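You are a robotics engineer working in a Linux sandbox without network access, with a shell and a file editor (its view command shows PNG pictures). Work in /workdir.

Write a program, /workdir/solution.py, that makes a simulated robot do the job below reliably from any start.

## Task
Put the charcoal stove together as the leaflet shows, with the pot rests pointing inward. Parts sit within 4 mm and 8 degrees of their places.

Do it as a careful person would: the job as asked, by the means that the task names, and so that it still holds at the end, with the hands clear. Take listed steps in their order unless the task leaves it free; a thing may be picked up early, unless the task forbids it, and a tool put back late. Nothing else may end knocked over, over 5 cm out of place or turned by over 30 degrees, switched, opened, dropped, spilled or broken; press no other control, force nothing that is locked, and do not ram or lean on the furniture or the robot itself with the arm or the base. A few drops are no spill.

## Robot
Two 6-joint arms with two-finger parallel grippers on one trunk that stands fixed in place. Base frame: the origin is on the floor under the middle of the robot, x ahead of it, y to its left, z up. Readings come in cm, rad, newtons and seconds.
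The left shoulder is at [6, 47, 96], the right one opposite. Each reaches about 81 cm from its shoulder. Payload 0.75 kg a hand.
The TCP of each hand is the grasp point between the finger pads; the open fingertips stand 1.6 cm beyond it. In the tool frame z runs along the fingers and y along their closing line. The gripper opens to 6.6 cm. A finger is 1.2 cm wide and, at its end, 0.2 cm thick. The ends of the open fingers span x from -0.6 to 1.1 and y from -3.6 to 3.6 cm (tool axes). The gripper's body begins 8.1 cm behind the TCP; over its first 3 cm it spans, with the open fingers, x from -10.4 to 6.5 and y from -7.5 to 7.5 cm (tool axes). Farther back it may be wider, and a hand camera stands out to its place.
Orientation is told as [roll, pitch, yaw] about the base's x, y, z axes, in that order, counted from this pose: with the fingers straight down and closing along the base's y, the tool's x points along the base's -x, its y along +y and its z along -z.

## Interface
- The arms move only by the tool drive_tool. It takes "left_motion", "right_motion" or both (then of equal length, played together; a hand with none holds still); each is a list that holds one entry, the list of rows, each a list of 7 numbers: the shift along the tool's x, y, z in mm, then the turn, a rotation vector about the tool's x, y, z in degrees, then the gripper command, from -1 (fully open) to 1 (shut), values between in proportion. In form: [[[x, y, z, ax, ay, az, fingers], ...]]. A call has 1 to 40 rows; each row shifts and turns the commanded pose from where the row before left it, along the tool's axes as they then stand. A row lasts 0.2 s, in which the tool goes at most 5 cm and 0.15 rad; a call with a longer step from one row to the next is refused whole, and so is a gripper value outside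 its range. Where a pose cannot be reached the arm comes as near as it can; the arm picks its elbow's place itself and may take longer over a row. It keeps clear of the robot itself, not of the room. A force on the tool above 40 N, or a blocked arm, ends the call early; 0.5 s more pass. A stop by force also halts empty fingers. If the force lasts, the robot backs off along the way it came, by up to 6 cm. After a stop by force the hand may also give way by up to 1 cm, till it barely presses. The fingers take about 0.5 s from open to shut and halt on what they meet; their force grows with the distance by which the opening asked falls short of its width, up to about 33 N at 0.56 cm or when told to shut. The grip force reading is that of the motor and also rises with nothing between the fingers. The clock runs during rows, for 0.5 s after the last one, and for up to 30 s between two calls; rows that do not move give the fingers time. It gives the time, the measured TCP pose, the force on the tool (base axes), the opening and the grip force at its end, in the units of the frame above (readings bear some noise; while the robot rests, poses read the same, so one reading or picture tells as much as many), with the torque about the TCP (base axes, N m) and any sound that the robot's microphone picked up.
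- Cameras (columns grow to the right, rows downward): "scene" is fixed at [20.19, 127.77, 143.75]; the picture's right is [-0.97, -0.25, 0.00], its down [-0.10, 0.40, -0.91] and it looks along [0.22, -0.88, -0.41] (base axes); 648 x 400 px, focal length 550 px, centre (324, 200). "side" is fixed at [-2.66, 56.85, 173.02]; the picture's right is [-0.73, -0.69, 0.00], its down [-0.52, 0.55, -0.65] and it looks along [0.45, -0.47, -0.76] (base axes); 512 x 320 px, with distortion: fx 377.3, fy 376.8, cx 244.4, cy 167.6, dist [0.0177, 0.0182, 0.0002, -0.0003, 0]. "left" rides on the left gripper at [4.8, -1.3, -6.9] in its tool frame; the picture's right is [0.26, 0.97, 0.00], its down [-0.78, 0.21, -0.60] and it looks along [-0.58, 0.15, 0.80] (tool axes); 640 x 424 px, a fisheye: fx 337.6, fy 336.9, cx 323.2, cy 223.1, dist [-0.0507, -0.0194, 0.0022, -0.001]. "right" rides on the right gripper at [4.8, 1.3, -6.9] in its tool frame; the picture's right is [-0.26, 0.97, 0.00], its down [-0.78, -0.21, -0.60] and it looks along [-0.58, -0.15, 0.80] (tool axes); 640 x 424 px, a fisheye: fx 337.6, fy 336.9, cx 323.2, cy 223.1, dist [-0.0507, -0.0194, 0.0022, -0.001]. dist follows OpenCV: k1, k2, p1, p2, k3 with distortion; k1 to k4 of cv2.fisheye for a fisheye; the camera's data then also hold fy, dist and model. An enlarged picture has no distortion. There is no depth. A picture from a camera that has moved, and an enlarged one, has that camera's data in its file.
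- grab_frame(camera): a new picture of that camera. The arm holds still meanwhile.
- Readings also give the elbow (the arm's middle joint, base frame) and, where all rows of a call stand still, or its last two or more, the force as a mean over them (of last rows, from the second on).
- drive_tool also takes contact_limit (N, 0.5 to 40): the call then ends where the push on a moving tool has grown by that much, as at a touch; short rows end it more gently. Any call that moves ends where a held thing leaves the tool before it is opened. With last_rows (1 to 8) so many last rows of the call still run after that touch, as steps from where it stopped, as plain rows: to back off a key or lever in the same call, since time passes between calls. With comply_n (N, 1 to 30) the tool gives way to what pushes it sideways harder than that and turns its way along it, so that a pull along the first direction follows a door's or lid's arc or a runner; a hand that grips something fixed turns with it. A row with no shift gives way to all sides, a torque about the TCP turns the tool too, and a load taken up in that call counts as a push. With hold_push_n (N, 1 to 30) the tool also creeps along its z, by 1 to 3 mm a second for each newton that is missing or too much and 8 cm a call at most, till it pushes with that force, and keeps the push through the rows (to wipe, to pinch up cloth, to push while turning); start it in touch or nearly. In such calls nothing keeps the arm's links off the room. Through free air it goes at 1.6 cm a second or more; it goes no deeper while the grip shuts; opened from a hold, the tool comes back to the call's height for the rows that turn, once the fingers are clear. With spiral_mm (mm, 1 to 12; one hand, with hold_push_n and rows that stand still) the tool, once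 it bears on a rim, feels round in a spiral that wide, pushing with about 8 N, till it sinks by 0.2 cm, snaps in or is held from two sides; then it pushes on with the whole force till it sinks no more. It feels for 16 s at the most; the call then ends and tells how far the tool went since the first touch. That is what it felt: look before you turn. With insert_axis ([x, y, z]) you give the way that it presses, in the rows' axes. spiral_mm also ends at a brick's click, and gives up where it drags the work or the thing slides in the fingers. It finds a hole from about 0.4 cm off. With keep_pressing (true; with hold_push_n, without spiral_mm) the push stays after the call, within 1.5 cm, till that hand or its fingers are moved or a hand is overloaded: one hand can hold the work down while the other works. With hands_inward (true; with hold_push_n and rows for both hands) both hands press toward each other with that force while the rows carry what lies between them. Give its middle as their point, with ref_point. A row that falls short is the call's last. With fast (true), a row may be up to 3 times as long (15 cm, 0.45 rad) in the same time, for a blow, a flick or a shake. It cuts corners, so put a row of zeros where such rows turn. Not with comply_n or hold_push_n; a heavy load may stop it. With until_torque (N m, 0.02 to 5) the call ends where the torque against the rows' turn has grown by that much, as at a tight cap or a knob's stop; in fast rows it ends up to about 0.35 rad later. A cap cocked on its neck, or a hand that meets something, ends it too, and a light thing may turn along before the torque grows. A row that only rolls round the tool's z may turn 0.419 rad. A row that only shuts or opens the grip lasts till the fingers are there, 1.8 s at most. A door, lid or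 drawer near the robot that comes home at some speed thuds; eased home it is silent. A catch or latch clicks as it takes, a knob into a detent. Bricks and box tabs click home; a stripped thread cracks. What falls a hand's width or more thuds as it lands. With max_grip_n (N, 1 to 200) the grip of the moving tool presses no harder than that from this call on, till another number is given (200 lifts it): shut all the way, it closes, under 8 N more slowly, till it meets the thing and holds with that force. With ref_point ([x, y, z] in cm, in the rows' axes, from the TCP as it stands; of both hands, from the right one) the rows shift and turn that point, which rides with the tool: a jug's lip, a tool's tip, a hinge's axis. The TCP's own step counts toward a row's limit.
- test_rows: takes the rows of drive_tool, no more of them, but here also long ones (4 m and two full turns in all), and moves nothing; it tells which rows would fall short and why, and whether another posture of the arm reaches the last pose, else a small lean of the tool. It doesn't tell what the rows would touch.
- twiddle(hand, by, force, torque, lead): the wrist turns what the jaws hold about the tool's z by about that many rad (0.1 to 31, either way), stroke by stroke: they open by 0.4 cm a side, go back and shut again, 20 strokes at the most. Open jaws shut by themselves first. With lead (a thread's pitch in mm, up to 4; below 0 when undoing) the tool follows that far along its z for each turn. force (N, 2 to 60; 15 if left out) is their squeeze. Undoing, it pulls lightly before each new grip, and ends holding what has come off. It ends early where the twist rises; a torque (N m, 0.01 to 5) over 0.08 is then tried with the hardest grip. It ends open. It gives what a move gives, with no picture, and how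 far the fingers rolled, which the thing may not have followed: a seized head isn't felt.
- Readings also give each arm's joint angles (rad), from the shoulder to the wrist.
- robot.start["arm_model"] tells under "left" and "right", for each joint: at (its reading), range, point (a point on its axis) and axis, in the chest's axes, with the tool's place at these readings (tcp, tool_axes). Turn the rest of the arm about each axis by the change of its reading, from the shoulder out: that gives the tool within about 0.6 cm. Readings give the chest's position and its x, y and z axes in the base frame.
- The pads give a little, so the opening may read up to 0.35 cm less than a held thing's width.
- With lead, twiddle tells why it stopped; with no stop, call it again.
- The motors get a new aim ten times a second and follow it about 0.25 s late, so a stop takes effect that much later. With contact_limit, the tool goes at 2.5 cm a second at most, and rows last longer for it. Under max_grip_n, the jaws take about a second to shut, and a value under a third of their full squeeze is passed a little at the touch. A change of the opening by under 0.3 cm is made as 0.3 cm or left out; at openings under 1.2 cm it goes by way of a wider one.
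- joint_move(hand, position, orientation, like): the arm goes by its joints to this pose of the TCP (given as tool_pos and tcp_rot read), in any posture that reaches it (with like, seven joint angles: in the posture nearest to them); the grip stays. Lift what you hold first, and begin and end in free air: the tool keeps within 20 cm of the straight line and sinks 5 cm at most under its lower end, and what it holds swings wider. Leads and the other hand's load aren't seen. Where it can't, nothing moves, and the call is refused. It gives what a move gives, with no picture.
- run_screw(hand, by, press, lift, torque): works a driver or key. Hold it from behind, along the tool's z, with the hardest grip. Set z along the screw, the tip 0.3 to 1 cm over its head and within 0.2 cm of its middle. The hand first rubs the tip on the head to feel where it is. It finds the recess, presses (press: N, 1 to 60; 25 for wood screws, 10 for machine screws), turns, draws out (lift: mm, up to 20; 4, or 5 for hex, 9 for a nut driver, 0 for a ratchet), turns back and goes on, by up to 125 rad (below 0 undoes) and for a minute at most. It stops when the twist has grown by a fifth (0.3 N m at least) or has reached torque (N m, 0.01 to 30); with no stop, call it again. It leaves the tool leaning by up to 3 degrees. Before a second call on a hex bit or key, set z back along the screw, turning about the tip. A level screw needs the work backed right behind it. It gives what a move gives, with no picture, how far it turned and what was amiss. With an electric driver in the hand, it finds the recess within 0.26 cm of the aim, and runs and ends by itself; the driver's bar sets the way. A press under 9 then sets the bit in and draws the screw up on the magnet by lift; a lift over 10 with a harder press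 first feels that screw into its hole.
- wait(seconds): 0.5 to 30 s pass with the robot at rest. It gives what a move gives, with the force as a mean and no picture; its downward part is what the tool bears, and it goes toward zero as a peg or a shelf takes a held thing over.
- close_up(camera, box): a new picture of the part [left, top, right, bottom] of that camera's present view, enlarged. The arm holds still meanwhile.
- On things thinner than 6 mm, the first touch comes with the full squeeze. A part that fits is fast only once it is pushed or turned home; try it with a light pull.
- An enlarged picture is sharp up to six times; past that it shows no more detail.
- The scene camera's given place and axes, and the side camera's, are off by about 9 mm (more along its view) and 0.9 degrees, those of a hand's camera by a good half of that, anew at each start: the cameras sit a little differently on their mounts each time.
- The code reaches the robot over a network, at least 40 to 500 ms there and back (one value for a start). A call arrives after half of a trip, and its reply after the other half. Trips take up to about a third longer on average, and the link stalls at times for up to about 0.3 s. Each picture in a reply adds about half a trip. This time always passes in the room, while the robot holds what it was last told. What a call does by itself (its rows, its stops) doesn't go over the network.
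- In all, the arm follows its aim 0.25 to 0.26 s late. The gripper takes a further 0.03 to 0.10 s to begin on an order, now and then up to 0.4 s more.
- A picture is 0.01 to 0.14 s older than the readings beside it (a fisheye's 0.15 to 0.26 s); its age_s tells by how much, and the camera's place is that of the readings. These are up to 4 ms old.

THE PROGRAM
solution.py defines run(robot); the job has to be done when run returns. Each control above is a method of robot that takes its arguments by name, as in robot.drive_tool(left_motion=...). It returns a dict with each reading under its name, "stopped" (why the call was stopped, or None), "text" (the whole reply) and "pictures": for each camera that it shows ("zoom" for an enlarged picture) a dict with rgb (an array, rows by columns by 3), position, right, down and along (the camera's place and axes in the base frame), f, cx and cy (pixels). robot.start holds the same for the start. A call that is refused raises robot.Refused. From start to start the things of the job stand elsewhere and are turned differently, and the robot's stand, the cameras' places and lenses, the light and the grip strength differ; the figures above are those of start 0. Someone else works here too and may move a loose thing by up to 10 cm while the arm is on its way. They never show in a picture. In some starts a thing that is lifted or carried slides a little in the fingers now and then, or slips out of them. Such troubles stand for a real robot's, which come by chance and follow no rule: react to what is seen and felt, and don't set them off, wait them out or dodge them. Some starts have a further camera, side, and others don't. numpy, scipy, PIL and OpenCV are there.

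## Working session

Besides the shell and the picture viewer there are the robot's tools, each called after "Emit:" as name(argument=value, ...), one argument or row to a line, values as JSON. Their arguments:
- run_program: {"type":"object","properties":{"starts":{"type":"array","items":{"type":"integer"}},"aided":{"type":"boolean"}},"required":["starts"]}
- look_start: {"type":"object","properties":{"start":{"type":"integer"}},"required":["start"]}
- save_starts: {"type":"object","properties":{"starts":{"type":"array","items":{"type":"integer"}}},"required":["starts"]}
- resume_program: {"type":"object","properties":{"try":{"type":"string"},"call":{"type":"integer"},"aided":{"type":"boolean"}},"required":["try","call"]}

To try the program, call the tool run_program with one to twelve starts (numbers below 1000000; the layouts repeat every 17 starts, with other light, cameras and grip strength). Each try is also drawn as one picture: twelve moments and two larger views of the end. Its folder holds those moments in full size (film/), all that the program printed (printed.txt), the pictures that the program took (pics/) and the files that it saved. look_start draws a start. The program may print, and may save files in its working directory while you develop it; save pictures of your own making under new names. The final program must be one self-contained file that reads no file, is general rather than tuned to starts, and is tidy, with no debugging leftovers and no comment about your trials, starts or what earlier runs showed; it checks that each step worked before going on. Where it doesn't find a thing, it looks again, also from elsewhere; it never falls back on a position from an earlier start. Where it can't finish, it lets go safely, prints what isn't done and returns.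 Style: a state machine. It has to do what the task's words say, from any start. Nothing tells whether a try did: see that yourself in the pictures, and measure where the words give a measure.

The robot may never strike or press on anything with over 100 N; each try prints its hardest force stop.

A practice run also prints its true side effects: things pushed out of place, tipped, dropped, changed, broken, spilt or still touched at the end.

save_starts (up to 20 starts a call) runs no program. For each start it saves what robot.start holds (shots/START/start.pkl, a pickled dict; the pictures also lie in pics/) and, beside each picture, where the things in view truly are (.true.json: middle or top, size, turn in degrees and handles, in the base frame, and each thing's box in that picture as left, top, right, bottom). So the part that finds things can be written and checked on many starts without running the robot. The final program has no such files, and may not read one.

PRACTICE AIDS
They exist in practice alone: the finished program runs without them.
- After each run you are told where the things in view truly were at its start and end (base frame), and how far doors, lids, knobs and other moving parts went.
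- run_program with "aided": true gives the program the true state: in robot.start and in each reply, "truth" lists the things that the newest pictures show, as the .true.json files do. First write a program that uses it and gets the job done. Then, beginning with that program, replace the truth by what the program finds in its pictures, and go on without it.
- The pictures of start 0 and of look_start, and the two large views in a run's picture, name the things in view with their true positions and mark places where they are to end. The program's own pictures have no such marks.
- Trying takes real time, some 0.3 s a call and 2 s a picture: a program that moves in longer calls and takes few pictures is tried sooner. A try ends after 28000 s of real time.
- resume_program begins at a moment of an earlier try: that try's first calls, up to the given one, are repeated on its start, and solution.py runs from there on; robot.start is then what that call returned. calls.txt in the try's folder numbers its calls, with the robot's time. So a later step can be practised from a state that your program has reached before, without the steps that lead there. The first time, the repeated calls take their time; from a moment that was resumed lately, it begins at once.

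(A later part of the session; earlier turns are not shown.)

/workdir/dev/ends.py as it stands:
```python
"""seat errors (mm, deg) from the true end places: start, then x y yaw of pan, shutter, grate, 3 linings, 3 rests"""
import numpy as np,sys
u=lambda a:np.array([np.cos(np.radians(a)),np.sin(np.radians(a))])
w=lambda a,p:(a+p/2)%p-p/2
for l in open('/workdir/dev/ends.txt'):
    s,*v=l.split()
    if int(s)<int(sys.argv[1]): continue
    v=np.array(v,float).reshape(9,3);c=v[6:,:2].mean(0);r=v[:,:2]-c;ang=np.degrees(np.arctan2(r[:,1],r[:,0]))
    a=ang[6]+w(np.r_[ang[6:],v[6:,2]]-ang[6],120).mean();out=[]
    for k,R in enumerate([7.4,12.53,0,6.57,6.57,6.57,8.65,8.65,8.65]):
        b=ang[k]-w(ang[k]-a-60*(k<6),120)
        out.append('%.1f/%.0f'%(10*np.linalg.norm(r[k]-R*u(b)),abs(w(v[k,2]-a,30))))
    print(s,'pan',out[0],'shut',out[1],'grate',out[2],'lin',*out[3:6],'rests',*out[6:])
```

Emit:
run_program(
  starts=[96,97,98,99,100,101,102,103,104,105,106,107],
  aided=false,
)

```text
start 96: the program ran to its end; ended at 845 s after 557 calls; force stops 0; side effects: none; picture: runs/048_start96/film.png
truly, at the start (base frame, cm): ash pan middle [39.6, -6.5, 75.2], turned -2.0 degrees; air shutter middle [42.0, -30.0, 78.9], turned -90.0 degrees; cast grate middle [35.9, 24.9, 75.2], turned -76.0 degrees; clay lining middle [63.1, 27.7, 77.8], turned 94.0 degrees; clay lining middle [53.3, 49.2, 77.8], turned -8.0 degrees; clay lining middle [34.8, 47.3, 77.8], turned 160.0 degrees; pot rest middle [58.4, -19.0, 78.5], turned 0.0 degrees; pot rest middle [58.4, -25.0, 78.5], turned 0.0 degrees; pot rest middle [58.4, -31.0, 78.5], turned 0.0 degrees; stove body middle [58.5, 5.0, 81.3], turned -90.0 degrees
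truly, at the end (base frame, cm): ash pan middle [34.3, -2.2, 77.4], turned -143.0 degrees; air shutter middle [31.4, 1.9, 79.9], turned -143.0 degrees; cast grate middle [38.8, -8.1, 83.2], turned 37.0 degrees; clay lining middle [45.3, -7.3, 86.4], turned 7.0 degrees; clay lining middle [36.3, -14.1, 86.4], turned -112.0 degrees; clay lining middle [34.9, -2.8, 86.4], turned 126.0 degrees; pot rest middle [30.3, -9.1, 88.7], turned -173.0 degrees; pot rest middle [44.0, -14.8, 88.7], turned -53.0 degrees; pot rest middle [42.3, -0.1, 88.7], turned 67.0 degrees
Trouble: stopped in row 5 (right hand): the held thing left the tool; the commanded pose is now the measured one
Trouble: the grate isn't where it was
The stove is put together.

start 97: the program ran to its end; ended at 703 s after 448 calls; force stops 0; side effects: none; picture: runs/048_start97/film.png
truly, at the start (base frame, cm): ash pan middle [32.6, -12.7, 75.2], turned 169.0 degrees; air shutter middle [37.0, -35.0, 78.9], turned -90.0 degrees; cast grate middle [32.3, 20.8, 75.2], turned 4.0 degrees; clay lining middle [55.1, 19.1, 77.8], turned -90.0 degrees; clay lining middle [65.2, 37.5, 77.8], turned 71.0 degrees; clay lining middle [44.9, 44.8, 77.8], turned -93.0 degrees; pot rest middle [53.4, -24.0, 78.5], turned 0.0 degrees; pot rest middle [53.4, -30.0, 78.5], turned 0.0 degrees; pot rest middle [53.4, -36.0, 78.5], turned 0.0 degrees; stove body middle [53.5, 0.0, 81.3], turned -90.0 degrees
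truly, at the end (base frame, cm): ash pan middle [30.3, -1.4, 77.4], turned -136.0 degrees; air shutter middle [26.9, 2.3, 79.9], turned -136.0 degrees; cast grate middle [35.5, -6.6, 83.2], turned -136.0 degrees; clay lining middle [33.9, -12.8, 86.4], turned -106.0 degrees; clay lining middle [41.7, -5.0, 86.4], turned 14.0 degrees; clay lining middle [31.0, -2.0, 86.4], turned 134.0 degrees; pot rest middle [41.6, -12.8, 88.7], turned -46.0 degrees; pot rest middle [27.2, -8.7, 88.7], turned -166.0 degrees; pot rest middle [37.9, 1.6, 88.7], turned 74.0 degrees
The stove is put together.

start 98: the program ran to its end; ended at 953 s after 603 calls; force stops 0; side effects: none; picture: runs/048_start98/film.png
truly, at the start (base frame, cm): ash pan middle [35.7, -23.2, 75.2], turned -81.0 degrees; air shutter middle [37.0, -35.0, 78.9], turned -90.0 degrees; cast grate middle [39.3, 25.4, 75.2], turned -99.0 degrees; clay lining middle [56.7, 26.3, 77.8], turned 97.0 degrees; clay lining middle [51.0, 42.5, 77.8], turned 142.0 degrees; clay lining middle [31.2, 43.2, 77.8], turned 27.0 degrees; pot rest middle [53.4, -24.0, 78.5], turned 0.0 degrees; pot rest middle [53.4, -30.0, 78.5], turned 0.0 degrees; pot rest middle [53.4, -36.0, 78.5], turned 0.0 degrees; stove body middle [53.5, 0.0, 81.3], turned -90.0 degrees
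truly, at the end (base frame, cm): ash pan middle [29.8, -8.2, 77.4], turned -54.0 degrees; air shutter middle [25.7, -11.3, 79.9], turned 126.0 degrees; cast grate middle [35.8, -3.9, 83.2], turned 126.0 degrees; clay lining middle [35.0, 2.6, 86.4], turned 98.0 degrees; clay lining middle [41.6, -6.6, 86.4], turned -23.0 degrees; clay lining middle [30.6, -7.7, 86.4], turned -145.0 degrees; pot rest middle [36.6, -12.5, 88.7], turned -84.0 degrees; pot rest middle [28.0, -0.4, 88.7], turned 156.0 degrees; pot rest middle [42.8, 1.0, 88.7], turned 36.0 degrees
Trouble: the grate isn't where it was
Trouble: stopped in row 6 (right hand): the held thing left the tool; the commanded pose is now the measured one
Trouble: stopped in row 6 (right hand): the held thing left the tool; the commanded pose is now the measured one
Trouble: stopped in row 11 (right hand): the held thing left the tool; the commanded pose is now the measured one
Trouble: the pot rest isn't where it was
Trouble: the pot rest isn't where it was
Trouble: the pot rest isn't where it was
The stove is put together.

start 99: the program ran to its end; ended at 892 s after 580 calls; force stops 0; side effects: none; picture: runs/048_start99/film.png
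truly, at the start (base frame, cm): ash pan middle [63.1, -34.0, 75.2], turned 2.0 degrees; air shutter middle [37.0, -35.0, 78.9], turned -90.0 degrees; cast grate middle [31.0, 7.3, 75.2], turned -105.0 degrees; clay lining middle [65.5, 23.9, 77.8], turned 100.0 degrees; clay lining middle [53.6, 39.7, 77.8], turned 51.0 degrees; clay lining middle [33.2, 36.9, 77.8], turned -115.0 degrees; pot rest middle [53.4, -24.0, 78.5], turned 0.0 degrees; pot rest middle [53.4, -30.0, 78.5], turned 0.0 degrees; pot rest middle [53.4, -36.0, 78.5], turned 0.0 degrees; stove body middle [53.5, 0.0, 81.3], turned -90.0 degrees
truly, at the end (base frame, cm): ash pan middle [30.1, -7.8, 77.4], turned -52.0 degrees; air shutter middle [26.1, -10.9, 79.9], turned 128.0 degrees; cast grate middle [36.0, -3.5, 83.2], turned 128.0 degrees; clay lining middle [42.1, -5.9, 86.4], turned -22.0 degrees; clay lining middle [35.2, 3.1, 86.4], turned 97.0 degrees; clay lining middle [30.9, -7.5, 86.4], turned -143.0 degrees; pot rest middle [28.1, -0.1, 88.7], turned 158.0 degrees; pot rest middle [42.8, 1.8, 88.7], turned 38.0 degrees; pot rest middle [37.2, -11.9, 88.7], turned -82.0 degrees
Trouble: stopped in row 6 (left hand): the held thing left the tool; the commanded pose is now the measured one
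Trouble: stopped in row 6 (left hand): the held thing left the tool; the commanded pose is now the measured one
Trouble: stopped in row 5 (right hand): the held thing left the tool; the commanded pose is now the measured one
The stove is put together.

start 100: the program ran to its end; ended at 747 s after 558 calls; force stops 0; side effects: none; picture: runs/048_start100/film.png
truly, at the start (base frame, cm): ash pan middle [40.0, -32.2, 75.2], turned -173.0 degrees; air shutter middle [47.0, -40.0, 78.9], turned -90.0 degrees; cast grate middle [40.7, -8.1, 75.2], turned -69.0 degrees; clay lining middle [63.2, 17.9, 77.8], turned -68.0 degrees; clay lining middle [59.1, 35.7, 77.8], turned -143.0 degrees; clay lining middle [42.6, 20.5, 77.8], turned 19.0 degrees; pot rest middle [63.4, -29.0, 78.5], turned 0.0 degrees; pot rest middle [63.4, -35.0, 78.5], turned 0.0 degrees; pot rest middle [63.4, -41.0, 78.5], turned 0.0 degrees; stove body middle [63.5, -5.0, 81.3], turned -90.0 degrees
truly, at the end (base frame, cm): ash pan middle [39.9, -13.2, 77.4], turned -37.0 degrees; air shutter middle [37.0, -17.3, 79.9], turned -37.0 degrees; cast grate middle [44.5, -7.4, 83.2], turned -37.0 degrees; clay lining middle [40.7, -12.5, 86.4], turned -127.0 degrees; clay lining middle [42.1, -1.4, 86.4], turned 112.0 degrees; clay lining middle [50.9, -8.4, 86.4], turned -6.0 degrees; pot rest middle [36.0, -6.3, 88.7], turned 173.0 degrees; pot rest middle [47.9, -15.3, 88.7], turned -67.0 degrees; pot rest middle [49.7, -0.6, 88.7], turned 53.0 degrees
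The stove is put together.

start 101: the program ran to its end; ended at 933 s after 546 calls; force stops 0; side effects: none; picture: runs/048_start101/film.png
truly, at the start (base frame, cm): ash pan middle [38.5, -9.5, 75.2], turned 6.0 degrees; air shutter middle [42.0, -30.0, 78.9], turned -90.0 degrees; cast grate middle [35.8, 14.4, 75.2], turned 142.0 degrees; clay lining middle [67.8, 26.9, 77.8], turned -92.0 degrees; clay lining middle [60.0, 37.8, 77.8], turned -84.0 degrees; clay lining middle [46.6, 56.1, 77.8], turned 22.0 degrees; pot rest middle [58.4, -19.0, 78.5], turned 0.0 degrees; pot rest middle [58.4, -25.0, 78.5], turned 0.0 degrees; pot rest middle [58.4, -31.0, 78.5], turned 0.0 degrees; stove body middle [58.5, 5.0, 81.3], turned -90.0 degrees
truly, at the end (base frame, cm): ash pan middle [33.7, -1.9, 77.4], turned -126.0 degrees; air shutter middle [29.7, 1.1, 79.9], turned -126.0 degrees; cast grate middle [40.0, -6.2, 83.2], turned -126.0 degrees; clay lining middle [39.2, -12.5, 86.4], turned -97.0 degrees; clay lining middle [34.7, -2.4, 86.4], turned 144.0 degrees; clay lining middle [45.7, -3.7, 86.4], turned 24.0 degrees; pot rest middle [31.9, -9.7, 88.7], turned -156.0 degrees; pot rest middle [40.7, 2.3, 88.7], turned 84.0 degrees; pot rest middle [46.8, -11.2, 88.7], turned -36.0 degrees
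Trouble: the grate isn't where it was
The stove is put together.

start 102: the program ran to its end; ended at 1219 s after 737 calls; force stops 0; side effects: none; picture: runs/048_start102/film.png
truly, at the start (base frame, cm): ash pan middle [33.1, -22.0, 75.2], turned -1.0 degrees; air shutter middle [42.0, -35.0, 78.9], turned -90.0 degrees; cast grate middle [37.4, 14.5, 75.2], turned 84.0 degrees; clay lining middle [54.5, 24.5, 77.8], turned 79.0 degrees; clay lining middle [69.0, 43.4, 77.8], turned -84.0 degrees; clay lining middle [42.0, 40.3, 77.8], turned 31.0 degrees; pot rest middle [58.4, -24.0, 78.5], turned 0.0 degrees; pot rest middle [58.4, -30.0, 78.5], turned 0.0 degrees; pot rest middle [58.4, -36.0, 78.5], turned 0.0 degrees; stove body middle [58.5, 0.0, 81.3], turned -90.0 degrees
truly, at the end (base frame, cm): ash pan middle [32.4, -8.6, 77.4], turned -54.0 degrees; air shutter middle [28.2, -11.5, 79.9], turned 126.0 degrees; cast grate middle [38.3, -4.0, 83.2], turned -54.0 degrees; clay lining middle [33.1, -8.2, 86.4], turned -143.0 degrees; clay lining middle [44.4, -6.7, 86.4], turned -23.0 degrees; clay lining middle [37.7, 2.4, 86.4], turned 96.0 degrees; pot rest middle [39.1, -12.7, 88.7], turned -84.0 degrees; pot rest middle [30.5, -0.6, 88.7], turned 156.0 degrees; pot rest middle [45.3, 0.8, 88.7], turned 36.0 degrees
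Trouble: stopped in row 6 (left hand): the held thing left the tool; the commanded pose is now the measured one
Trouble: the hand has no room to set the lining down
Trouble: stopped in row 7 (left hand): the held thing left the tool; the commanded pose is now the measured one
The stove is put together.

start 103: the program ran to its end; ended at 850 s after 514 calls; force stops 0; side effects: none; picture: runs/048_start103/film.png
truly, at the start (base frame, cm): ash pan middle [34.6, -10.7, 75.2], turned 177.0 degrees; air shutter middle [37.0, -35.0, 78.9], turned -90.0 degrees; cast grate middle [32.5, 16.6, 75.2], turned -100.0 degrees; clay lining middle [51.5, 22.4, 77.8], turned -96.0 degrees; clay lining middle [55.3, 42.3, 77.8], turned -18.0 degrees; clay lining middle [36.7, 50.2, 77.8], turned -50.0 degrees; pot rest middle [53.4, -24.0, 78.5], turned 0.0 degrees; pot rest middle [53.4, -30.0, 78.5], turned 0.0 degrees; pot rest middle [53.4, -36.0, 78.5], turned 0.0 degrees; stove body middle [53.5, 0.0, 81.3], turned -90.0 degrees
truly, at the end (base frame, cm): ash pan middle [29.3, -8.3, 77.4], turned -54.0 degrees; air shutter middle [25.3, -11.3, 79.9], turned 126.0 degrees; cast grate middle [35.4, -4.1, 83.2], turned -54.0 degrees; clay lining middle [34.8, 2.4, 86.4], turned 95.0 degrees; clay lining middle [30.0, -7.9, 86.4], turned -146.0 degrees; clay lining middle [41.2, -6.9, 86.4], turned -25.0 degrees; pot rest middle [36.2, -12.6, 88.7], turned -84.0 degrees; pot rest middle [27.5, -0.6, 88.7], turned 156.0 degrees; pot rest middle [42.2, 1.0, 88.7], turned 36.0 degrees
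Trouble: the grate isn't where it was
The stove is put together.

start 104: the program ran to its end; ended at 898 s after 510 calls; force stops 0; side effects: none; picture: runs/048_start104/film.png
truly, at the start (base frame, cm): ash pan middle [36.7, -26.6, 75.2], turned -77.0 degrees; air shutter middle [42.0, -40.0, 78.9], turned -90.0 degrees; cast grate middle [38.2, 13.1, 75.2], turned -49.0 degrees; clay lining middle [64.2, 14.3, 77.8], turned -88.0 degrees; clay lining middle [61.5, 34.3, 77.8], turned 72.0 degrees; clay lining middle [37.8, 36.0, 77.8], turned -1.0 degrees; pot rest middle [58.4, -29.0, 78.5], turned 0.0 degrees; pot rest middle [58.4, -35.0, 78.5], turned 0.0 degrees; pot rest middle [58.4, -41.0, 78.5], turned 0.0 degrees; stove body middle [58.5, -5.0, 81.3], turned -90.0 degrees
truly, at the end (base frame, cm): ash pan middle [34.4, -2.7, 77.4], turned -134.0 degrees; air shutter middle [30.6, 0.8, 79.9], turned -135.0 degrees; cast grate middle [39.6, -8.0, 83.2], turned 45.0 degrees; clay lining middle [37.8, -14.3, 86.4], turned -107.0 degrees; clay lining middle [34.9, -3.2, 86.4], turned 136.0 degrees; clay lining middle [45.7, -6.2, 86.4], turned 14.0 degrees; pot rest middle [31.3, -10.3, 88.7], turned -165.0 degrees; pot rest middle [45.6, -14.0, 88.7], turned -45.0 degrees; pot rest middle [41.7, 0.3, 88.7], turned 75.0 degrees
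Trouble: stopped in row 5 (right hand): the held thing left the tool; the commanded pose is now the measured one
Trouble: stopped in row 6 (left hand): the held thing left the tool; the commanded pose is now the measured one
Trouble: stopped in row 6 (left hand): the held thing left the tool; the commanded pose is now the measured one
The stove is put together.

start 105: the program ran to its end; ended at 790 s after 518 calls; force stops 0; side effects: none; picture: runs/048_start105/film.png
truly, at the start (base frame, cm): ash pan middle [38.6, -24.8, 75.2], turned -88.0 degrees; air shutter middle [37.0, -40.0, 78.9], turned -90.0 degrees; cast grate middle [31.4, 0.7, 75.2], turned -153.0 degrees; clay lining middle [61.6, 21.4, 77.8], turned -65.0 degrees; clay lining middle [46.4, 32.2, 77.8], turned -176.0 degrees; clay lining middle [32.3, 27.2, 77.8], turned -33.0 degrees; pot rest middle [53.4, -29.0, 78.5], turned 0.0 degrees; pot rest middle [53.4, -35.0, 78.5], turned 0.0 degrees; pot rest middle [53.4, -41.0, 78.5], turned 0.0 degrees; stove body middle [53.5, -5.0, 81.3], turned -90.0 degrees; stove leaflet middle [78.8, -37.1, 87.3], turned -90.0 degrees
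truly, at the end (base frame, cm): ash pan middle [29.4, -1.0, 77.4], turned -125.0 degrees; air shutter middle [25.3, 1.8, 79.9], turned -125.0 degrees; cast grate middle [35.4, -5.5, 83.2], turned 54.0 degrees; clay lining middle [34.6, -11.8, 86.4], turned -95.0 degrees; clay lining middle [30.1, -1.6, 86.4], turned 143.0 degrees; clay lining middle [41.3, -2.5, 86.4], turned 27.0 degrees; pot rest middle [42.3, -10.4, 88.7], turned -35.0 degrees; pot rest middle [27.5, -9.0, 88.7], turned -155.0 degrees; pot rest middle [36.2, 3.1, 88.7], turned 85.0 degrees
Trouble: stopped in row 6 (left hand): the held thing left the tool; the commanded pose is now the measured one
The stove is put together.

start 106: the program ran to its end; ended at 665 s after 497 calls; force stops 0; side effects: none; picture: runs/048_start106/film.png
truly, at the start (base frame, cm): ash pan middle [38.6, -22.0, 75.2], turned -105.0 degrees; air shutter middle [37.0, -35.0, 78.9], turned -90.0 degrees; cast grate middle [35.0, 22.4, 75.2], turned 177.0 degrees; clay lining middle [60.6, 22.7, 77.8], turned -67.0 degrees; clay lining middle [55.0, 39.2, 77.8], turned 134.0 degrees; clay lining middle [35.0, 39.8, 77.8], turned -20.0 degrees; pot rest middle [53.4, -24.0, 78.5], turned 0.0 degrees; pot rest middle [53.4, -30.0, 78.5], turned 0.0 degrees; pot rest middle [53.4, -36.0, 78.5], turned 0.0 degrees; stove body middle [53.5, 0.0, 81.3], turned -90.0 degrees
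truly, at the end (base frame, cm): ash pan middle [29.8, -1.5, 77.4], turned -133.0 degrees; air shutter middle [26.2, 2.1, 79.9], turned 48.0 degrees; cast grate middle [35.4, -6.3, 83.2], turned 47.0 degrees; clay lining middle [33.8, -12.8, 86.4], turned -105.0 degrees; clay lining middle [30.6, -2.1, 86.4], turned 136.0 degrees; clay lining middle [41.8, -4.5, 86.4], turned 16.0 degrees; pot rest middle [41.7, -12.2, 88.7], turned -42.0 degrees; pot rest middle [27.2, -8.9, 88.7], turned -162.0 degrees; pot rest middle [37.2, 2.1, 88.7], turned 78.0 degrees
Trouble: stopped in row 6 (left hand): the held thing left the tool; the commanded pose is now the measured one
The stove is put together.

start 107: the program ran to its end; ended at 730 s after 521 calls; force stops 0; side effects: none; picture: runs/048_start107/film.png
truly, at the start (base frame, cm): ash pan middle [39.7, -24.9, 75.2], turned -91.0 degrees; air shutter middle [37.0, -40.0, 78.9], turned -90.0 degrees; cast grate middle [32.1, -3.9, 75.2], turned -2.0 degrees; clay lining middle [45.1, 21.3, 77.8], turned 85.0 degrees; clay lining middle [55.3, 36.1, 77.8], turned 169.0 degrees; clay lining middle [37.9, 37.6, 77.8], turned 43.0 degrees; pot rest middle [53.4, -29.0, 78.5], turned 0.0 degrees; pot rest middle [53.4, -35.0, 78.5], turned 0.0 degrees; pot rest middle [53.4, -41.0, 78.5], turned 0.0 degrees; stove body middle [53.5, -5.0, 81.3], turned -90.0 degrees
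truly, at the end (base frame, cm): ash pan middle [31.7, 3.7, 77.4], turned -143.0 degrees; air shutter middle [28.5, 7.8, 79.9], turned -143.0 degrees; cast grate middle [36.0, -2.2, 83.2], turned 37.0 degrees; clay lining middle [32.2, 3.1, 86.4], turned 126.0 degrees; clay lining middle [42.3, -1.5, 86.4], turned 7.0 degrees; clay lining middle [33.5, -8.2, 86.4], turned -114.0 degrees; pot rest middle [41.1, -9.2, 88.7], turned -53.0 degrees; pot rest middle [27.4, -3.3, 88.7], turned -173.0 degrees; pot rest middle [39.4, 5.6, 88.7], turned 67.0 degrees
Trouble: stopped in row 6 (right hand): the held thing left the tool; the commanded pose is now the measured one
The stove is put together.
```

```bash
cd /workdir && cat >> dev/ends.txt <<'E'
96 34.3 -2.2 -143 31.4 1.9 -143 38.8 -8.1 37 45.3 -7.3 7 36.3 -14.1 -112 34.9 -2.8 126 30.3 -9.1 -173 44.0 -14.8 -53 42.3 -0.1 67
97 30.3 -1.4 -136 26.9 2.3 -136 35.5 -6.6 -136 33.9 -12.8 -106 41.7 -5.0 14 31.0 -2.0 134 41.6 -12.8 -46 27.2 -8.7 -166 37.9 1.6 74
98 29.8 -8.2 -54 25.7 -11.3 126 35.8 -3.9 126 35.0 2.6 98 41.6 -6.6 -23 30.6 -7.7 -145 36.6 -12.5 -84 28.0 -0.4 156 42.8 1.0 36
99 30.1 -7.8 -52 26.1 -10.9 128 36.0 -3.5 128 42.1 -5.9 -22 35.2 3.1 97 30.9 -7.5 -143 28.1 -0.1 158 42.8 1.8 38 37.2 -11.9 -82
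100 39.9 -13.2 -37 37.0 -17.3 -37 44.5 -7.4 -37 40.7 -12.5 -127 42.1 -1.4 112 50.9 -8.4 -6 36.0 -6.3 173 47.9 -15.3 -67 49.7 -0.6 53
101 33.7 -1.9 -126 29.7 1.1 -126 40.0 -6.2 -126 39.2 -12.5 -97 34.7 -2.4 144 45.7 -3.7 24 31.9 -9.7 -156 40.7 2.3 84 46.8 -11.2 -36
102 32.4 -8.6 -54 28.2 -11.5 126 38.3 -4.0 -54 33.1 -8.2 -143 44.4 -6.7 -23 37.7 2.4 96 39.1 -12.7 -84 30.5 -0.6 156 45.3 0.8 36
103 29.3 -8.3 -54 25.3 -11.3 126 35.4 -4.1 -54 34.8 2.4 95 30.0 -7.9 -146 41.2 -6.9 -25 36.2 -12.6 -84 27.5 -0.6 156 42.2 1.0 36
104 34.4 -2.7 -134 30.6 0.8 -135 39.6 -8.0 45 37.8 -14.3 -107 34.9 -3.2 136 45.7 -6.2 14 31.3 -10.3 -165 45.6 -14.0 -45 41.7 0.3 75
105 29.4 -1.0 -125 25.3 1.8 -125 35.4 -5.5 54 34.6 -11.8 -95 30.1 -1.6 143 41.3 -2.5 27 42.3 -10.4 -35 27.5 -9.0 -155 36.2 3.1 85
106 29.8 -1.5 -133 26.2 2.1 48 35.4 -6.3 47 33.8 -12.8 -105 30.6 -2.1 136 41.8 -4.5 16 41.7 -12.2 -42 27.2 -8.9 -162 37.2 2.1 78
107 31.7 3.7 -143 28.5 7.8 -143 36.0 -2.2 37 32.2 3.1 126 42.3 -1.5 7 33.5 -8.2 -114 41.1 -9.2 -53 27.4 -3.3 -173 39.4 5.6 67
E
dev/py ends.py 96; cmp solution.py bak/final_048.py && echo same; grep -n "open(\|pickle\|import os\|LOG\|truth\|start [0-9]" solution.py; python3 -m pyflakes solution.py 2>&1 | head; grep -n "#" solution.py | grep -v -- "-------" | cut -c1-170
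```

```text
96 pan 1.6/0 shut 1.3/0 grate 1.2/0 lin 1.3/0 0.5/1 0.5/1 rests 0.5/0 1.3/0 0.8/0
97 pan 1.5/0 shut 0.8/0 grate 0.7/0 lin 2.0/0 2.4/0 0.9/0 rests 0.5/0 0.4/0 0.9/0
98 pan 0.8/0 shut 0.8/0 grate 0.7/0 lin 1.5/2 2.0/1 1.7/1 rests 0.9/0 0.8/0 0.8/0
99 pan 1.6/0 shut 1.8/0 grate 1.1/0 lin 0.2/0 0.6/1 0.9/1 rests 0.8/0 1.2/0 0.7/0
100 pan 2.0/0 shut 1.0/0 grate 0.3/0 lin 1.9/0 1.4/1 2.4/1 rests 0.6/0 0.7/0 1.1/0
101 pan 1.2/0 shut 0.7/0 grate 2.0/0 lin 2.5/1 2.3/0 2.0/0 rests 0.3/0 1.0/0 0.8/0
102 pan 1.6/0 shut 0.8/0 grate 1.7/0 lin 2.4/1 2.1/1 0.6/0 rests 0.9/0 0.8/0 0.8/0
103 pan 1.2/0 shut 1.9/0 grate 1.1/0 lin 2.0/1 0.4/2 2.0/1 rests 0.7/0 1.1/0 1.0/0
104 pan 1.5/1 shut 0.5/0 grate 0.7/0 lin 0.8/2 1.7/1 1.9/1 rests 1.2/0 1.2/0 0.8/0
105 pan 1.9/0 shut 1.9/0 grate 0.9/1 lin 2.2/0 1.3/2 1.9/2 rests 1.0/0 0.5/0 1.0/0
106 pan 1.7/1 shut 1.1/0 grate 0.5/1 lin 1.8/3 2.1/2 2.4/2 rests 0.8/0 1.0/0 0.2/0
107 pan 1.8/0 shut 0.8/0 grate 1.1/0 lin 2.2/1 1.9/0 1.8/1 rests 0.6/0 0.3/0 0.6/0
same
python3.13: No module named pyflakes
334:CHANCE = 0.3  # the score of edges that are laid anywhere
569:JOINT_STIFFNESS = np.array([4300.0, 26500, 22700, 7800, 3700, 1040])  # N cm a radian
571:FULLY_OPEN, EMPTY = 6.6, 0.12  # openings of the fingers
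973:PINCH = shift(0.35, 0, 1)  # where the pads press, in the tool's frame
1113:ALLOWED, NEAR = 0.4, 1.0  # how far off its seat a part counts as fitted, and as taking that seat up
1114:SURE = 0.58  # the merit from which a find counts
1115:DECK_EDGE = (17.8, 83.5)  # x and z of the front edge of the deck that the arms stand on
1121:    SAME_PITCH = doubt(99, 99, 99, 99, 0.05, 99)  # for a sight that can't tell a pitch: it is kept as it is believed
1486:    PROMISING, LIKELY = 2.6, 3.6  # worths of a find
1586:STAND_OFF = shift(z=-5.5)  # where the open hand waits before a grasp and after it
1588:LEAST_PLAY = 1.1  # how much wider than a thing the fingers open at least
```

View /workdir/runs/048_start98/film.png

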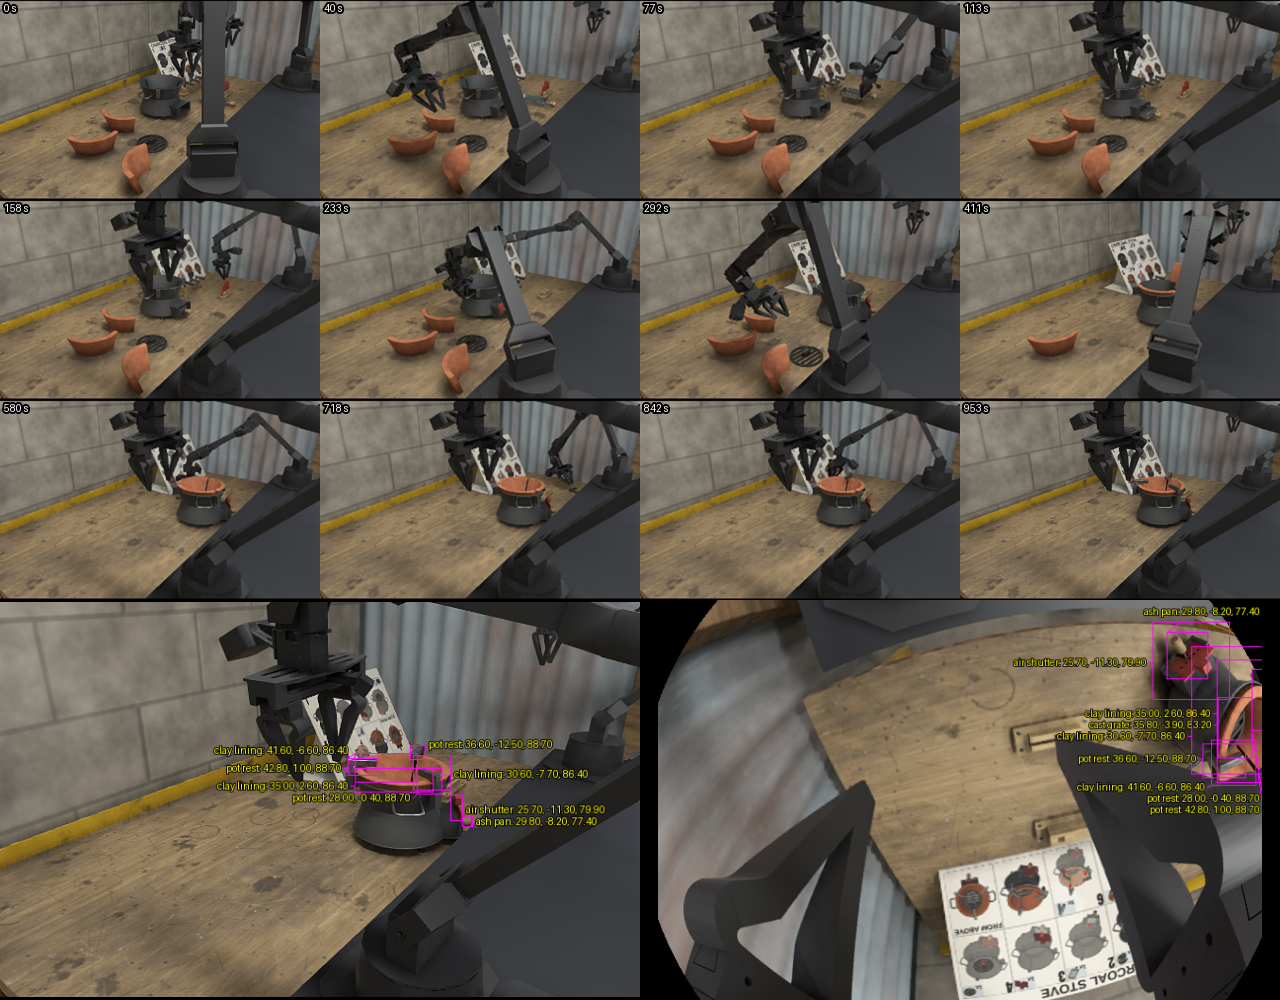

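Emit:
run_program(
  starts=[108,109,110,111,112,113,114,115,116,117,118,119],
  aided=false,
)

```text
start 108: the program ran to its end; ended at 784 s after 516 calls; force stops 0; side effects: none; picture: runs/049_start108/film.png
truly, at the start (base frame, cm): ash pan middle [37.6, -17.0, 75.2], turned -73.0 degrees; air shutter middle [37.0, -30.0, 78.9], turned -90.0 degrees; cast grate middle [31.2, 3.9, 75.2], turned 137.0 degrees; clay lining middle [56.3, 30.9, 77.8], turned -86.0 degrees; clay lining middle [57.3, 47.9, 77.8], turned 34.0 degrees; clay lining middle [35.1, 38.8, 77.8], turned -167.0 degrees; pot rest middle [53.4, -19.0, 78.5], turned 0.0 degrees; pot rest middle [53.4, -25.0, 78.5], turned 0.0 degrees; pot rest middle [53.4, -31.0, 78.5], turned 0.0 degrees; stove body middle [53.5, 5.0, 81.3], turned -90.0 degrees
truly, at the end (base frame, cm): ash pan middle [29.4, -7.9, 77.4], turned -55.0 degrees; air shutter middle [25.2, -10.6, 79.9], turned 126.0 degrees; cast grate middle [35.4, -3.3, 83.2], turned -54.0 degrees; clay lining middle [30.1, -7.2, 86.4], turned -142.0 degrees; clay lining middle [41.1, -6.2, 86.4], turned -24.0 degrees; clay lining middle [34.6, 2.9, 86.4], turned 96.0 degrees; pot rest middle [36.2, -12.0, 88.7], turned -84.0 degrees; pot rest middle [27.5, 0.0, 88.7], turned 156.0 degrees; pot rest middle [42.3, 1.6, 88.7], turned 36.0 degrees
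Trouble: the grate isn't where it was
The stove is put together.

start 109: the program ran to its end; ended at 1248 s after 651 calls; force stops 0; side effects: none; picture: runs/049_start109/film.png
truly, at the start (base frame, cm): ash pan middle [33.5, -21.0, 75.2], turned -79.0 degrees; air shutter middle [37.0, -35.0, 78.9], turned -90.0 degrees; cast grate middle [32.8, 7.2, 75.2], turned -97.0 degrees; clay lining middle [52.4, 21.3, 77.8], turned -103.0 degrees; clay lining middle [49.9, 46.1, 77.8], turned 138.0 degrees; clay lining middle [31.0, 26.1, 77.8], turned -4.0 degrees; pot rest middle [53.4, -24.0, 78.5], turned 0.0 degrees; pot rest middle [53.4, -30.0, 78.5], turned 0.0 degrees; pot rest middle [53.4, -36.0, 78.5], turned 0.0 degrees; stove body middle [53.5, 0.0, 81.3], turned -90.0 degrees
truly, at the end (base frame, cm): 
Trouble: stopped in row 9 (left hand): the held thing left the tool; the commanded pose is now the measured one
Trouble: stopped in row 15 (left hand): the held thing left the tool; the commanded pose is now the measured one
Trouble: the grip has missed
Trouble: the grip has missed
Trouble: the grip has missed
Trouble: the grip has missed
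Trouble: the grip has missed
Trouble: the grip has missed
Trouble: the grip has missed
Trouble: the grip has missed
Trouble: the grip has missed
Trouble: the grip has missed
Trouble: the grip has missed
Trouble: the grip has missed
Trouble: the grip has missed
Trouble: the grip has missed
Trouble: the grip has missed
Trouble: the grip has missed
Trouble: the grip has missed
Trouble: the grip has missed
Trouble: the grip has missed
Trouble: the grip has missed
Trouble: the grip has missed
Trouble: the grip has missed
Not fitted: grate, lining, lining, lining, pot rest, pot rest, pot rest

start 110: the program ran to its end; ended at 1064 s after 570 calls; force stops 0; side effects: none; picture: runs/049_start110/film.png
truly, at the start (base frame, cm): ash pan middle [63.6, -27.6, 75.2], turned -4.0 degrees; air shutter middle [37.0, -35.0, 78.9], turned -90.0 degrees; cast grate middle [30.2, 4.9, 75.2], turned 84.0 degrees; clay lining middle [67.1, 21.6, 77.8], turned -110.0 degrees; clay lining middle [62.9, 38.2, 77.8], turned -65.0 degrees; clay lining middle [35.7, 30.6, 77.8], turned 90.0 degrees; pot rest middle [53.4, -24.0, 78.5], turned 0.0 degrees; pot rest middle [53.4, -30.0, 78.5], turned 0.0 degrees; pot rest middle [53.4, -36.0, 78.5], turned 0.0 degrees; stove body middle [53.5, 0.0, 81.3], turned -90.0 degrees
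truly, at the end (base frame, cm): ash pan middle [30.8, -2.8, 77.4], turned -135.0 degrees; air shutter middle [27.2, 0.8, 79.9], turned 45.0 degrees; cast grate middle [36.1, -7.9, 83.2], turned -136.0 degrees; clay lining middle [42.4, -6.3, 86.4], turned 15.0 degrees; clay lining middle [34.6, -14.3, 86.4], turned -104.0 degrees; clay lining middle [31.6, -3.2, 86.4], turned 135.0 degrees; pot rest middle [27.8, -10.1, 88.7], turned -165.0 degrees; pot rest middle [42.1, -14.0, 88.7], turned -45.0 degrees; pot rest middle [38.4, 0.4, 88.7], turned 75.0 degrees
Trouble: stopped in row 6 (right hand): the held thing left the tool; the commanded pose is now the measured one
Trouble: the lining isn't where it was
The stove is put together.

start 111: the program ran to its end; ended at 691 s after 490 calls; force stops 0; side effects: none; picture: runs/049_start111/film.png
truly, at the start (base frame, cm): ash pan middle [32.2, -14.2, 75.2], turned 178.0 degrees; air shutter middle [37.0, -35.0, 78.9], turned -90.0 degrees; cast grate middle [33.7, 22.1, 75.2], turned -81.0 degrees; clay lining middle [59.7, 24.5, 77.8], turned 103.0 degrees; clay lining middle [62.4, 38.6, 77.8], turned -96.0 degrees; clay lining middle [36.4, 46.2, 77.8], turned 158.0 degrees; pot rest middle [53.4, -24.0, 78.5], turned 0.0 degrees; pot rest middle [53.4, -30.0, 78.5], turned 0.0 degrees; pot rest middle [53.4, -36.0, 78.5], turned 0.0 degrees; stove body middle [53.5, 0.0, 81.3], turned -90.0 degrees
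truly, at the end (base frame, cm): ash pan middle [30.3, -7.0, 77.4], turned -54.0 degrees; air shutter middle [26.3, -10.1, 79.9], turned 126.0 degrees; cast grate middle [36.5, -2.8, 83.2], turned 126.0 degrees; clay lining middle [42.3, -5.6, 86.4], turned -25.0 degrees; clay lining middle [31.2, -6.6, 86.4], turned -142.0 degrees; clay lining middle [35.8, 3.6, 86.4], turned 95.0 degrees; pot rest middle [43.4, 2.2, 88.7], turned 36.0 degrees; pot rest middle [37.3, -11.3, 88.7], turned -84.0 degrees; pot rest middle [28.5, 0.7, 88.7], turned 156.0 degrees
The stove is put together.

start 112: the program ran to its end; ended at 907 s after 464 calls; force stops 0; side effects: none; picture: runs/049_start112/film.png
truly, at the start (base frame, cm): ash pan middle [34.0, -16.5, 75.2], turned -85.0 degrees; air shutter middle [37.0, -30.0, 78.9], turned -90.0 degrees; cast grate middle [30.5, 3.5, 75.2], turned -98.0 degrees; clay lining middle [60.5, 32.2, 77.8], turned -68.0 degrees; clay lining middle [45.6, 50.6, 77.8], turned 87.0 degrees; clay lining middle [39.0, 35.1, 77.8], turned -5.0 degrees; pot rest middle [53.4, -19.0, 78.5], turned 0.0 degrees; pot rest middle [53.4, -25.0, 78.5], turned 0.0 degrees; pot rest middle [53.4, -31.0, 78.5], turned 0.0 degrees; stove body middle [53.5, 5.0, 81.3], turned -90.0 degrees
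truly, at the end (base frame, cm): ash pan middle [30.6, -0.8, 77.4], turned -126.0 degrees; air shutter middle [26.5, 2.4, 79.9], turned 54.0 degrees; cast grate middle [36.8, -5.0, 83.2], turned -126.0 degrees; clay lining middle [36.0, -11.4, 86.4], turned -98.0 degrees; clay lining middle [31.5, -1.1, 86.4], turned 144.0 degrees; clay lining middle [42.6, -2.0, 86.4], turned 26.0 degrees; pot rest middle [28.9, -8.5, 88.7], turned -156.0 degrees; pot rest middle [43.7, -9.9, 88.7], turned -36.0 degrees; pot rest middle [37.6, 3.7, 88.7], turned 84.0 degrees
Trouble: the grate isn't where it was
The stove is put together.

start 113: the program ran to its end; ended at 968 s after 512 calls; force stops 0; side effects: none; picture: runs/049_start113/film.png
truly, at the start (base frame, cm): ash pan middle [39.6, -6.5, 75.2], turned -2.0 degrees; air shutter middle [42.0, -30.0, 78.9], turned -90.0 degrees; cast grate middle [35.9, 24.9, 75.2], turned -76.0 degrees; clay lining middle [63.1, 27.8, 77.8], turned 94.0 degrees; clay lining middle [53.3, 49.2, 77.8], turned -8.0 degrees; clay lining middle [34.8, 47.3, 77.8], turned 160.0 degrees; pot rest middle [58.4, -19.0, 78.5], turned 0.0 degrees; pot rest middle [58.4, -25.0, 78.5], turned 0.0 degrees; pot rest middle [58.4, -31.0, 78.5], turned 0.0 degrees; stove body middle [58.5, 5.0, 81.3], turned -90.0 degrees
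truly, at the end (base frame, cm): ash pan middle [33.9, -0.6, 77.4], turned -136.0 degrees; air shutter middle [30.5, 3.1, 79.9], turned -136.0 degrees; cast grate middle [39.2, -5.8, 83.2], turned 43.0 degrees; clay lining middle [45.5, -4.1, 86.4], turned 15.0 degrees; clay lining middle [37.3, -12.1, 86.4], turned -107.0 degrees; clay lining middle [34.5, -1.1, 86.4], turned 133.0 degrees; pot rest middle [45.0, -12.0, 88.7], turned -46.0 degrees; pot rest middle [30.8, -7.8, 88.7], turned -166.0 degrees; pot rest middle [41.6, 2.4, 88.7], turned 74.0 degrees
Trouble: the lining isn't where it was
The stove is put together.

start 114: the program ran to its end; ended at 893 s after 565 calls; force stops 0; side effects: none; picture: runs/049_start114/film.png
truly, at the start (base frame, cm): ash pan middle [32.6, -12.7, 75.2], turned 169.0 degrees; air shutter middle [37.0, -35.0, 78.9], turned -90.0 degrees; cast grate middle [32.3, 20.8, 75.2], turned 4.0 degrees; clay lining middle [55.1, 19.1, 77.8], turned -90.0 degrees; clay lining middle [65.2, 37.5, 77.8], turned 71.0 degrees; clay lining middle [44.9, 44.8, 77.8], turned -93.0 degrees; pot rest middle [53.4, -24.0, 78.5], turned 0.0 degrees; pot rest middle [53.4, -30.0, 78.5], turned 0.0 degrees; pot rest middle [53.4, -36.0, 78.5], turned 0.0 degrees; stove body middle [53.5, 0.0, 81.3], turned -90.0 degrees
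truly, at the end (base frame, cm): ash pan middle [30.3, -1.7, 77.4], turned -135.0 degrees; air shutter middle [26.9, 2.0, 79.9], turned -135.0 degrees; cast grate middle [35.6, -6.8, 83.2], turned -135.0 degrees; clay lining middle [33.9, -13.0, 86.4], turned -106.0 degrees; clay lining middle [41.8, -5.1, 86.4], turned 15.0 degrees; clay lining middle [31.0, -2.3, 86.4], turned 136.0 degrees; pot rest middle [41.7, -12.9, 88.7], turned -45.0 degrees; pot rest middle [27.3, -9.1, 88.7], turned -165.0 degrees; pot rest middle [37.8, 1.5, 88.7], turned 75.0 degrees
Trouble: the lining isn't where it was
The stove is put together.

start 115: the program ran to its end; ended at 698 s after 493 calls; force stops 0; side effects: none; picture: runs/049_start115/film.png
truly, at the start (base frame, cm): ash pan middle [35.7, -23.2, 75.2], turned -81.0 degrees; air shutter middle [37.0, -35.0, 78.9], turned -90.0 degrees; cast grate middle [39.3, 25.4, 75.2], turned -99.0 degrees; clay lining middle [56.7, 26.3, 77.8], turned 97.0 degrees; clay lining middle [51.0, 42.5, 77.8], turned 142.0 degrees; clay lining middle [31.2, 43.2, 77.8], turned 27.0 degrees; pot rest middle [53.4, -24.0, 78.5], turned 0.0 degrees; pot rest middle [53.4, -30.0, 78.5], turned 0.0 degrees; pot rest middle [53.4, -36.0, 78.5], turned 0.0 degrees; stove body middle [53.5, 0.0, 81.3], turned -90.0 degrees
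truly, at the end (base frame, cm): ash pan middle [29.5, -8.2, 77.4], turned -55.0 degrees; air shutter middle [25.5, -11.2, 79.9], turned 126.0 degrees; cast grate middle [35.7, -4.1, 83.2], turned 125.0 degrees; clay lining middle [34.9, 2.3, 86.4], turned 95.0 degrees; clay lining middle [41.5, -6.9, 86.4], turned -26.0 degrees; clay lining middle [30.3, -7.7, 86.4], turned -145.0 degrees; pot rest middle [36.4, -12.6, 88.7], turned -84.0 degrees; pot rest middle [27.8, -0.5, 88.7], turned 156.0 degrees; pot rest middle [42.5, 0.9, 88.7], turned 36.0 degrees
The stove is put together.

start 116: the program ran to its end; ended at 978 s after 565 calls; force stops 0; side effects: none; picture: runs/049_start116/film.png
truly, at the start (base frame, cm): ash pan middle [63.1, -34.0, 75.2], turned 2.0 degrees; air shutter middle [37.0, -35.0, 78.9], turned -90.0 degrees; cast grate middle [31.0, 7.3, 75.2], turned -105.0 degrees; clay lining middle [65.5, 23.9, 77.8], turned 100.0 degrees; clay lining middle [53.6, 39.7, 77.8], turned 51.0 degrees; clay lining middle [33.2, 36.9, 77.8], turned -115.0 degrees; pot rest middle [53.4, -24.0, 78.5], turned 0.0 degrees; pot rest middle [53.4, -30.0, 78.5], turned 0.0 degrees; pot rest middle [53.4, -36.0, 78.5], turned 0.0 degrees; stove body middle [53.5, 0.0, 81.3], turned -90.0 degrees
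truly, at the end (base frame, cm): ash pan middle [31.2, -2.5, 77.4], turned -137.0 degrees; air shutter middle [27.6, 1.1, 79.9], turned 44.0 degrees; cast grate middle [36.2, -8.1, 83.2], turned 43.0 degrees; clay lining middle [33.9, -14.2, 86.4], turned -108.0 degrees; clay lining middle [31.6, -3.2, 86.4], turned 131.0 degrees; clay lining middle [42.4, -6.4, 86.4], turned 16.0 degrees; pot rest middle [27.7, -9.9, 88.7], turned -167.0 degrees; pot rest middle [42.0, -14.2, 88.7], turned -47.0 degrees; pot rest middle [38.5, 0.3, 88.7], turned 73.0 degrees
Trouble: the grate isn't where it was
The stove is put together.

start 117: the program ran to its end; ended at 802 s after 591 calls; force stops 0; side effects: none; picture: runs/049_start117/film.png
truly, at the start (base frame, cm): ash pan middle [40.0, -32.2, 75.2], turned -173.0 degrees; air shutter middle [47.0, -40.0, 78.9], turned -90.0 degrees; cast grate middle [40.7, -8.1, 75.2], turned -69.0 degrees; clay lining middle [63.2, 17.9, 77.8], turned -68.0 degrees; clay lining middle [59.1, 35.7, 77.8], turned -143.0 degrees; clay lining middle [42.6, 20.5, 77.8], turned 19.0 degrees; pot rest middle [63.4, -29.0, 78.5], turned 0.0 degrees; pot rest middle [63.4, -35.0, 78.5], turned 0.0 degrees; pot rest middle [63.4, -41.0, 78.5], turned 0.0 degrees; stove body middle [63.5, -5.0, 81.3], turned -90.0 degrees
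truly, at the end (base frame, cm): ash pan middle [38.1, -10.4, 77.4], turned -63.0 degrees; air shutter middle [33.7, -12.7, 79.9], turned -63.0 degrees; cast grate middle [44.9, -7.1, 83.2], turned 116.0 degrees; clay lining middle [39.2, -10.1, 86.4], turned -154.0 degrees; clay lining middle [45.3, -0.7, 86.4], turned 87.0 degrees; clay lining middle [50.3, -10.7, 86.4], turned -33.0 degrees; pot rest middle [44.4, -15.7, 88.7], turned -94.0 degrees; pot rest middle [37.7, -2.4, 88.7], turned 146.0 degrees; pot rest middle [52.6, -3.4, 88.7], turned 26.0 degrees
The stove is put together.

start 118: the program ran to its end; ended at 708 s after 511 calls; force stops 0; side effects: none; picture: runs/049_start118/film.png
truly, at the start (base frame, cm): ash pan middle [38.5, -9.5, 75.2], turned 6.0 degrees; air shutter middle [42.0, -30.0, 78.9], turned -90.0 degrees; cast grate middle [35.8, 14.4, 75.2], turned 142.0 degrees; clay lining middle [67.8, 26.9, 77.8], turned -92.0 degrees; clay lining middle [60.0, 37.8, 77.8], turned -84.0 degrees; clay lining middle [46.7, 56.0, 77.8], turned 22.0 degrees; pot rest middle [58.4, -19.0, 78.5], turned 0.0 degrees; pot rest middle [58.4, -25.0, 78.5], turned 0.0 degrees; pot rest middle [58.4, -31.0, 78.5], turned 0.0 degrees; stove body middle [58.5, 5.0, 81.3], turned -90.0 degrees
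truly, at the end (base frame, cm): ash pan middle [33.5, -10.1, 77.4], turned -72.0 degrees; air shutter middle [28.6, -11.7, 79.9], turned -72.0 degrees; cast grate middle [40.5, -7.8, 83.2], turned -72.0 degrees; clay lining middle [45.2, -12.1, 86.4], turned -42.0 degrees; clay lining middle [34.4, -9.7, 86.4], turned -163.0 degrees; clay lining middle [41.7, -1.3, 86.4], turned 79.0 degrees; pot rest middle [38.7, -16.1, 88.7], turned -102.0 degrees; pot rest middle [34.1, -2.0, 88.7], turned 138.0 degrees; pot rest middle [48.6, -5.0, 88.7], turned 18.0 degrees
The stove is put together.

start 119: the program ran to its end; ended at 806 s after 562 calls; force stops 0; side effects: none; picture: runs/049_start119/film.png
truly, at the start (base frame, cm): ash pan middle [33.1, -22.0, 75.2], turned -1.0 degrees; air shutter middle [42.0, -35.0, 78.9], turned -90.0 degrees; cast grate middle [37.4, 14.5, 75.2], turned 84.0 degrees; clay lining middle [54.5, 24.5, 77.8], turned 79.0 degrees; clay lining middle [69.0, 43.4, 77.8], turned -84.0 degrees; clay lining middle [42.0, 40.3, 77.8], turned 31.0 degrees; pot rest middle [58.4, -24.0, 78.5], turned 0.0 degrees; pot rest middle [58.4, -30.0, 78.5], turned 0.0 degrees; pot rest middle [58.4, -36.0, 78.5], turned 0.0 degrees; stove body middle [58.5, 0.0, 81.3], turned -90.0 degrees
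truly, at the end (base frame, cm): ash pan middle [33.3, -8.1, 77.4], turned -55.0 degrees; air shutter middle [29.2, -11.0, 79.9], turned 126.0 degrees; cast grate middle [39.3, -3.6, 83.2], turned 126.0 degrees; clay lining middle [38.5, 2.6, 86.4], turned 95.0 degrees; clay lining middle [34.1, -7.5, 86.4], turned -145.0 degrees; clay lining middle [45.2, -6.3, 86.4], turned -23.0 degrees; pot rest middle [31.4, -0.2, 88.7], turned 156.0 degrees; pot rest middle [40.1, -12.2, 88.7], turned -84.0 degrees; pot rest middle [46.2, 1.4, 88.7], turned 36.0 degrees
The stove is put together.
```

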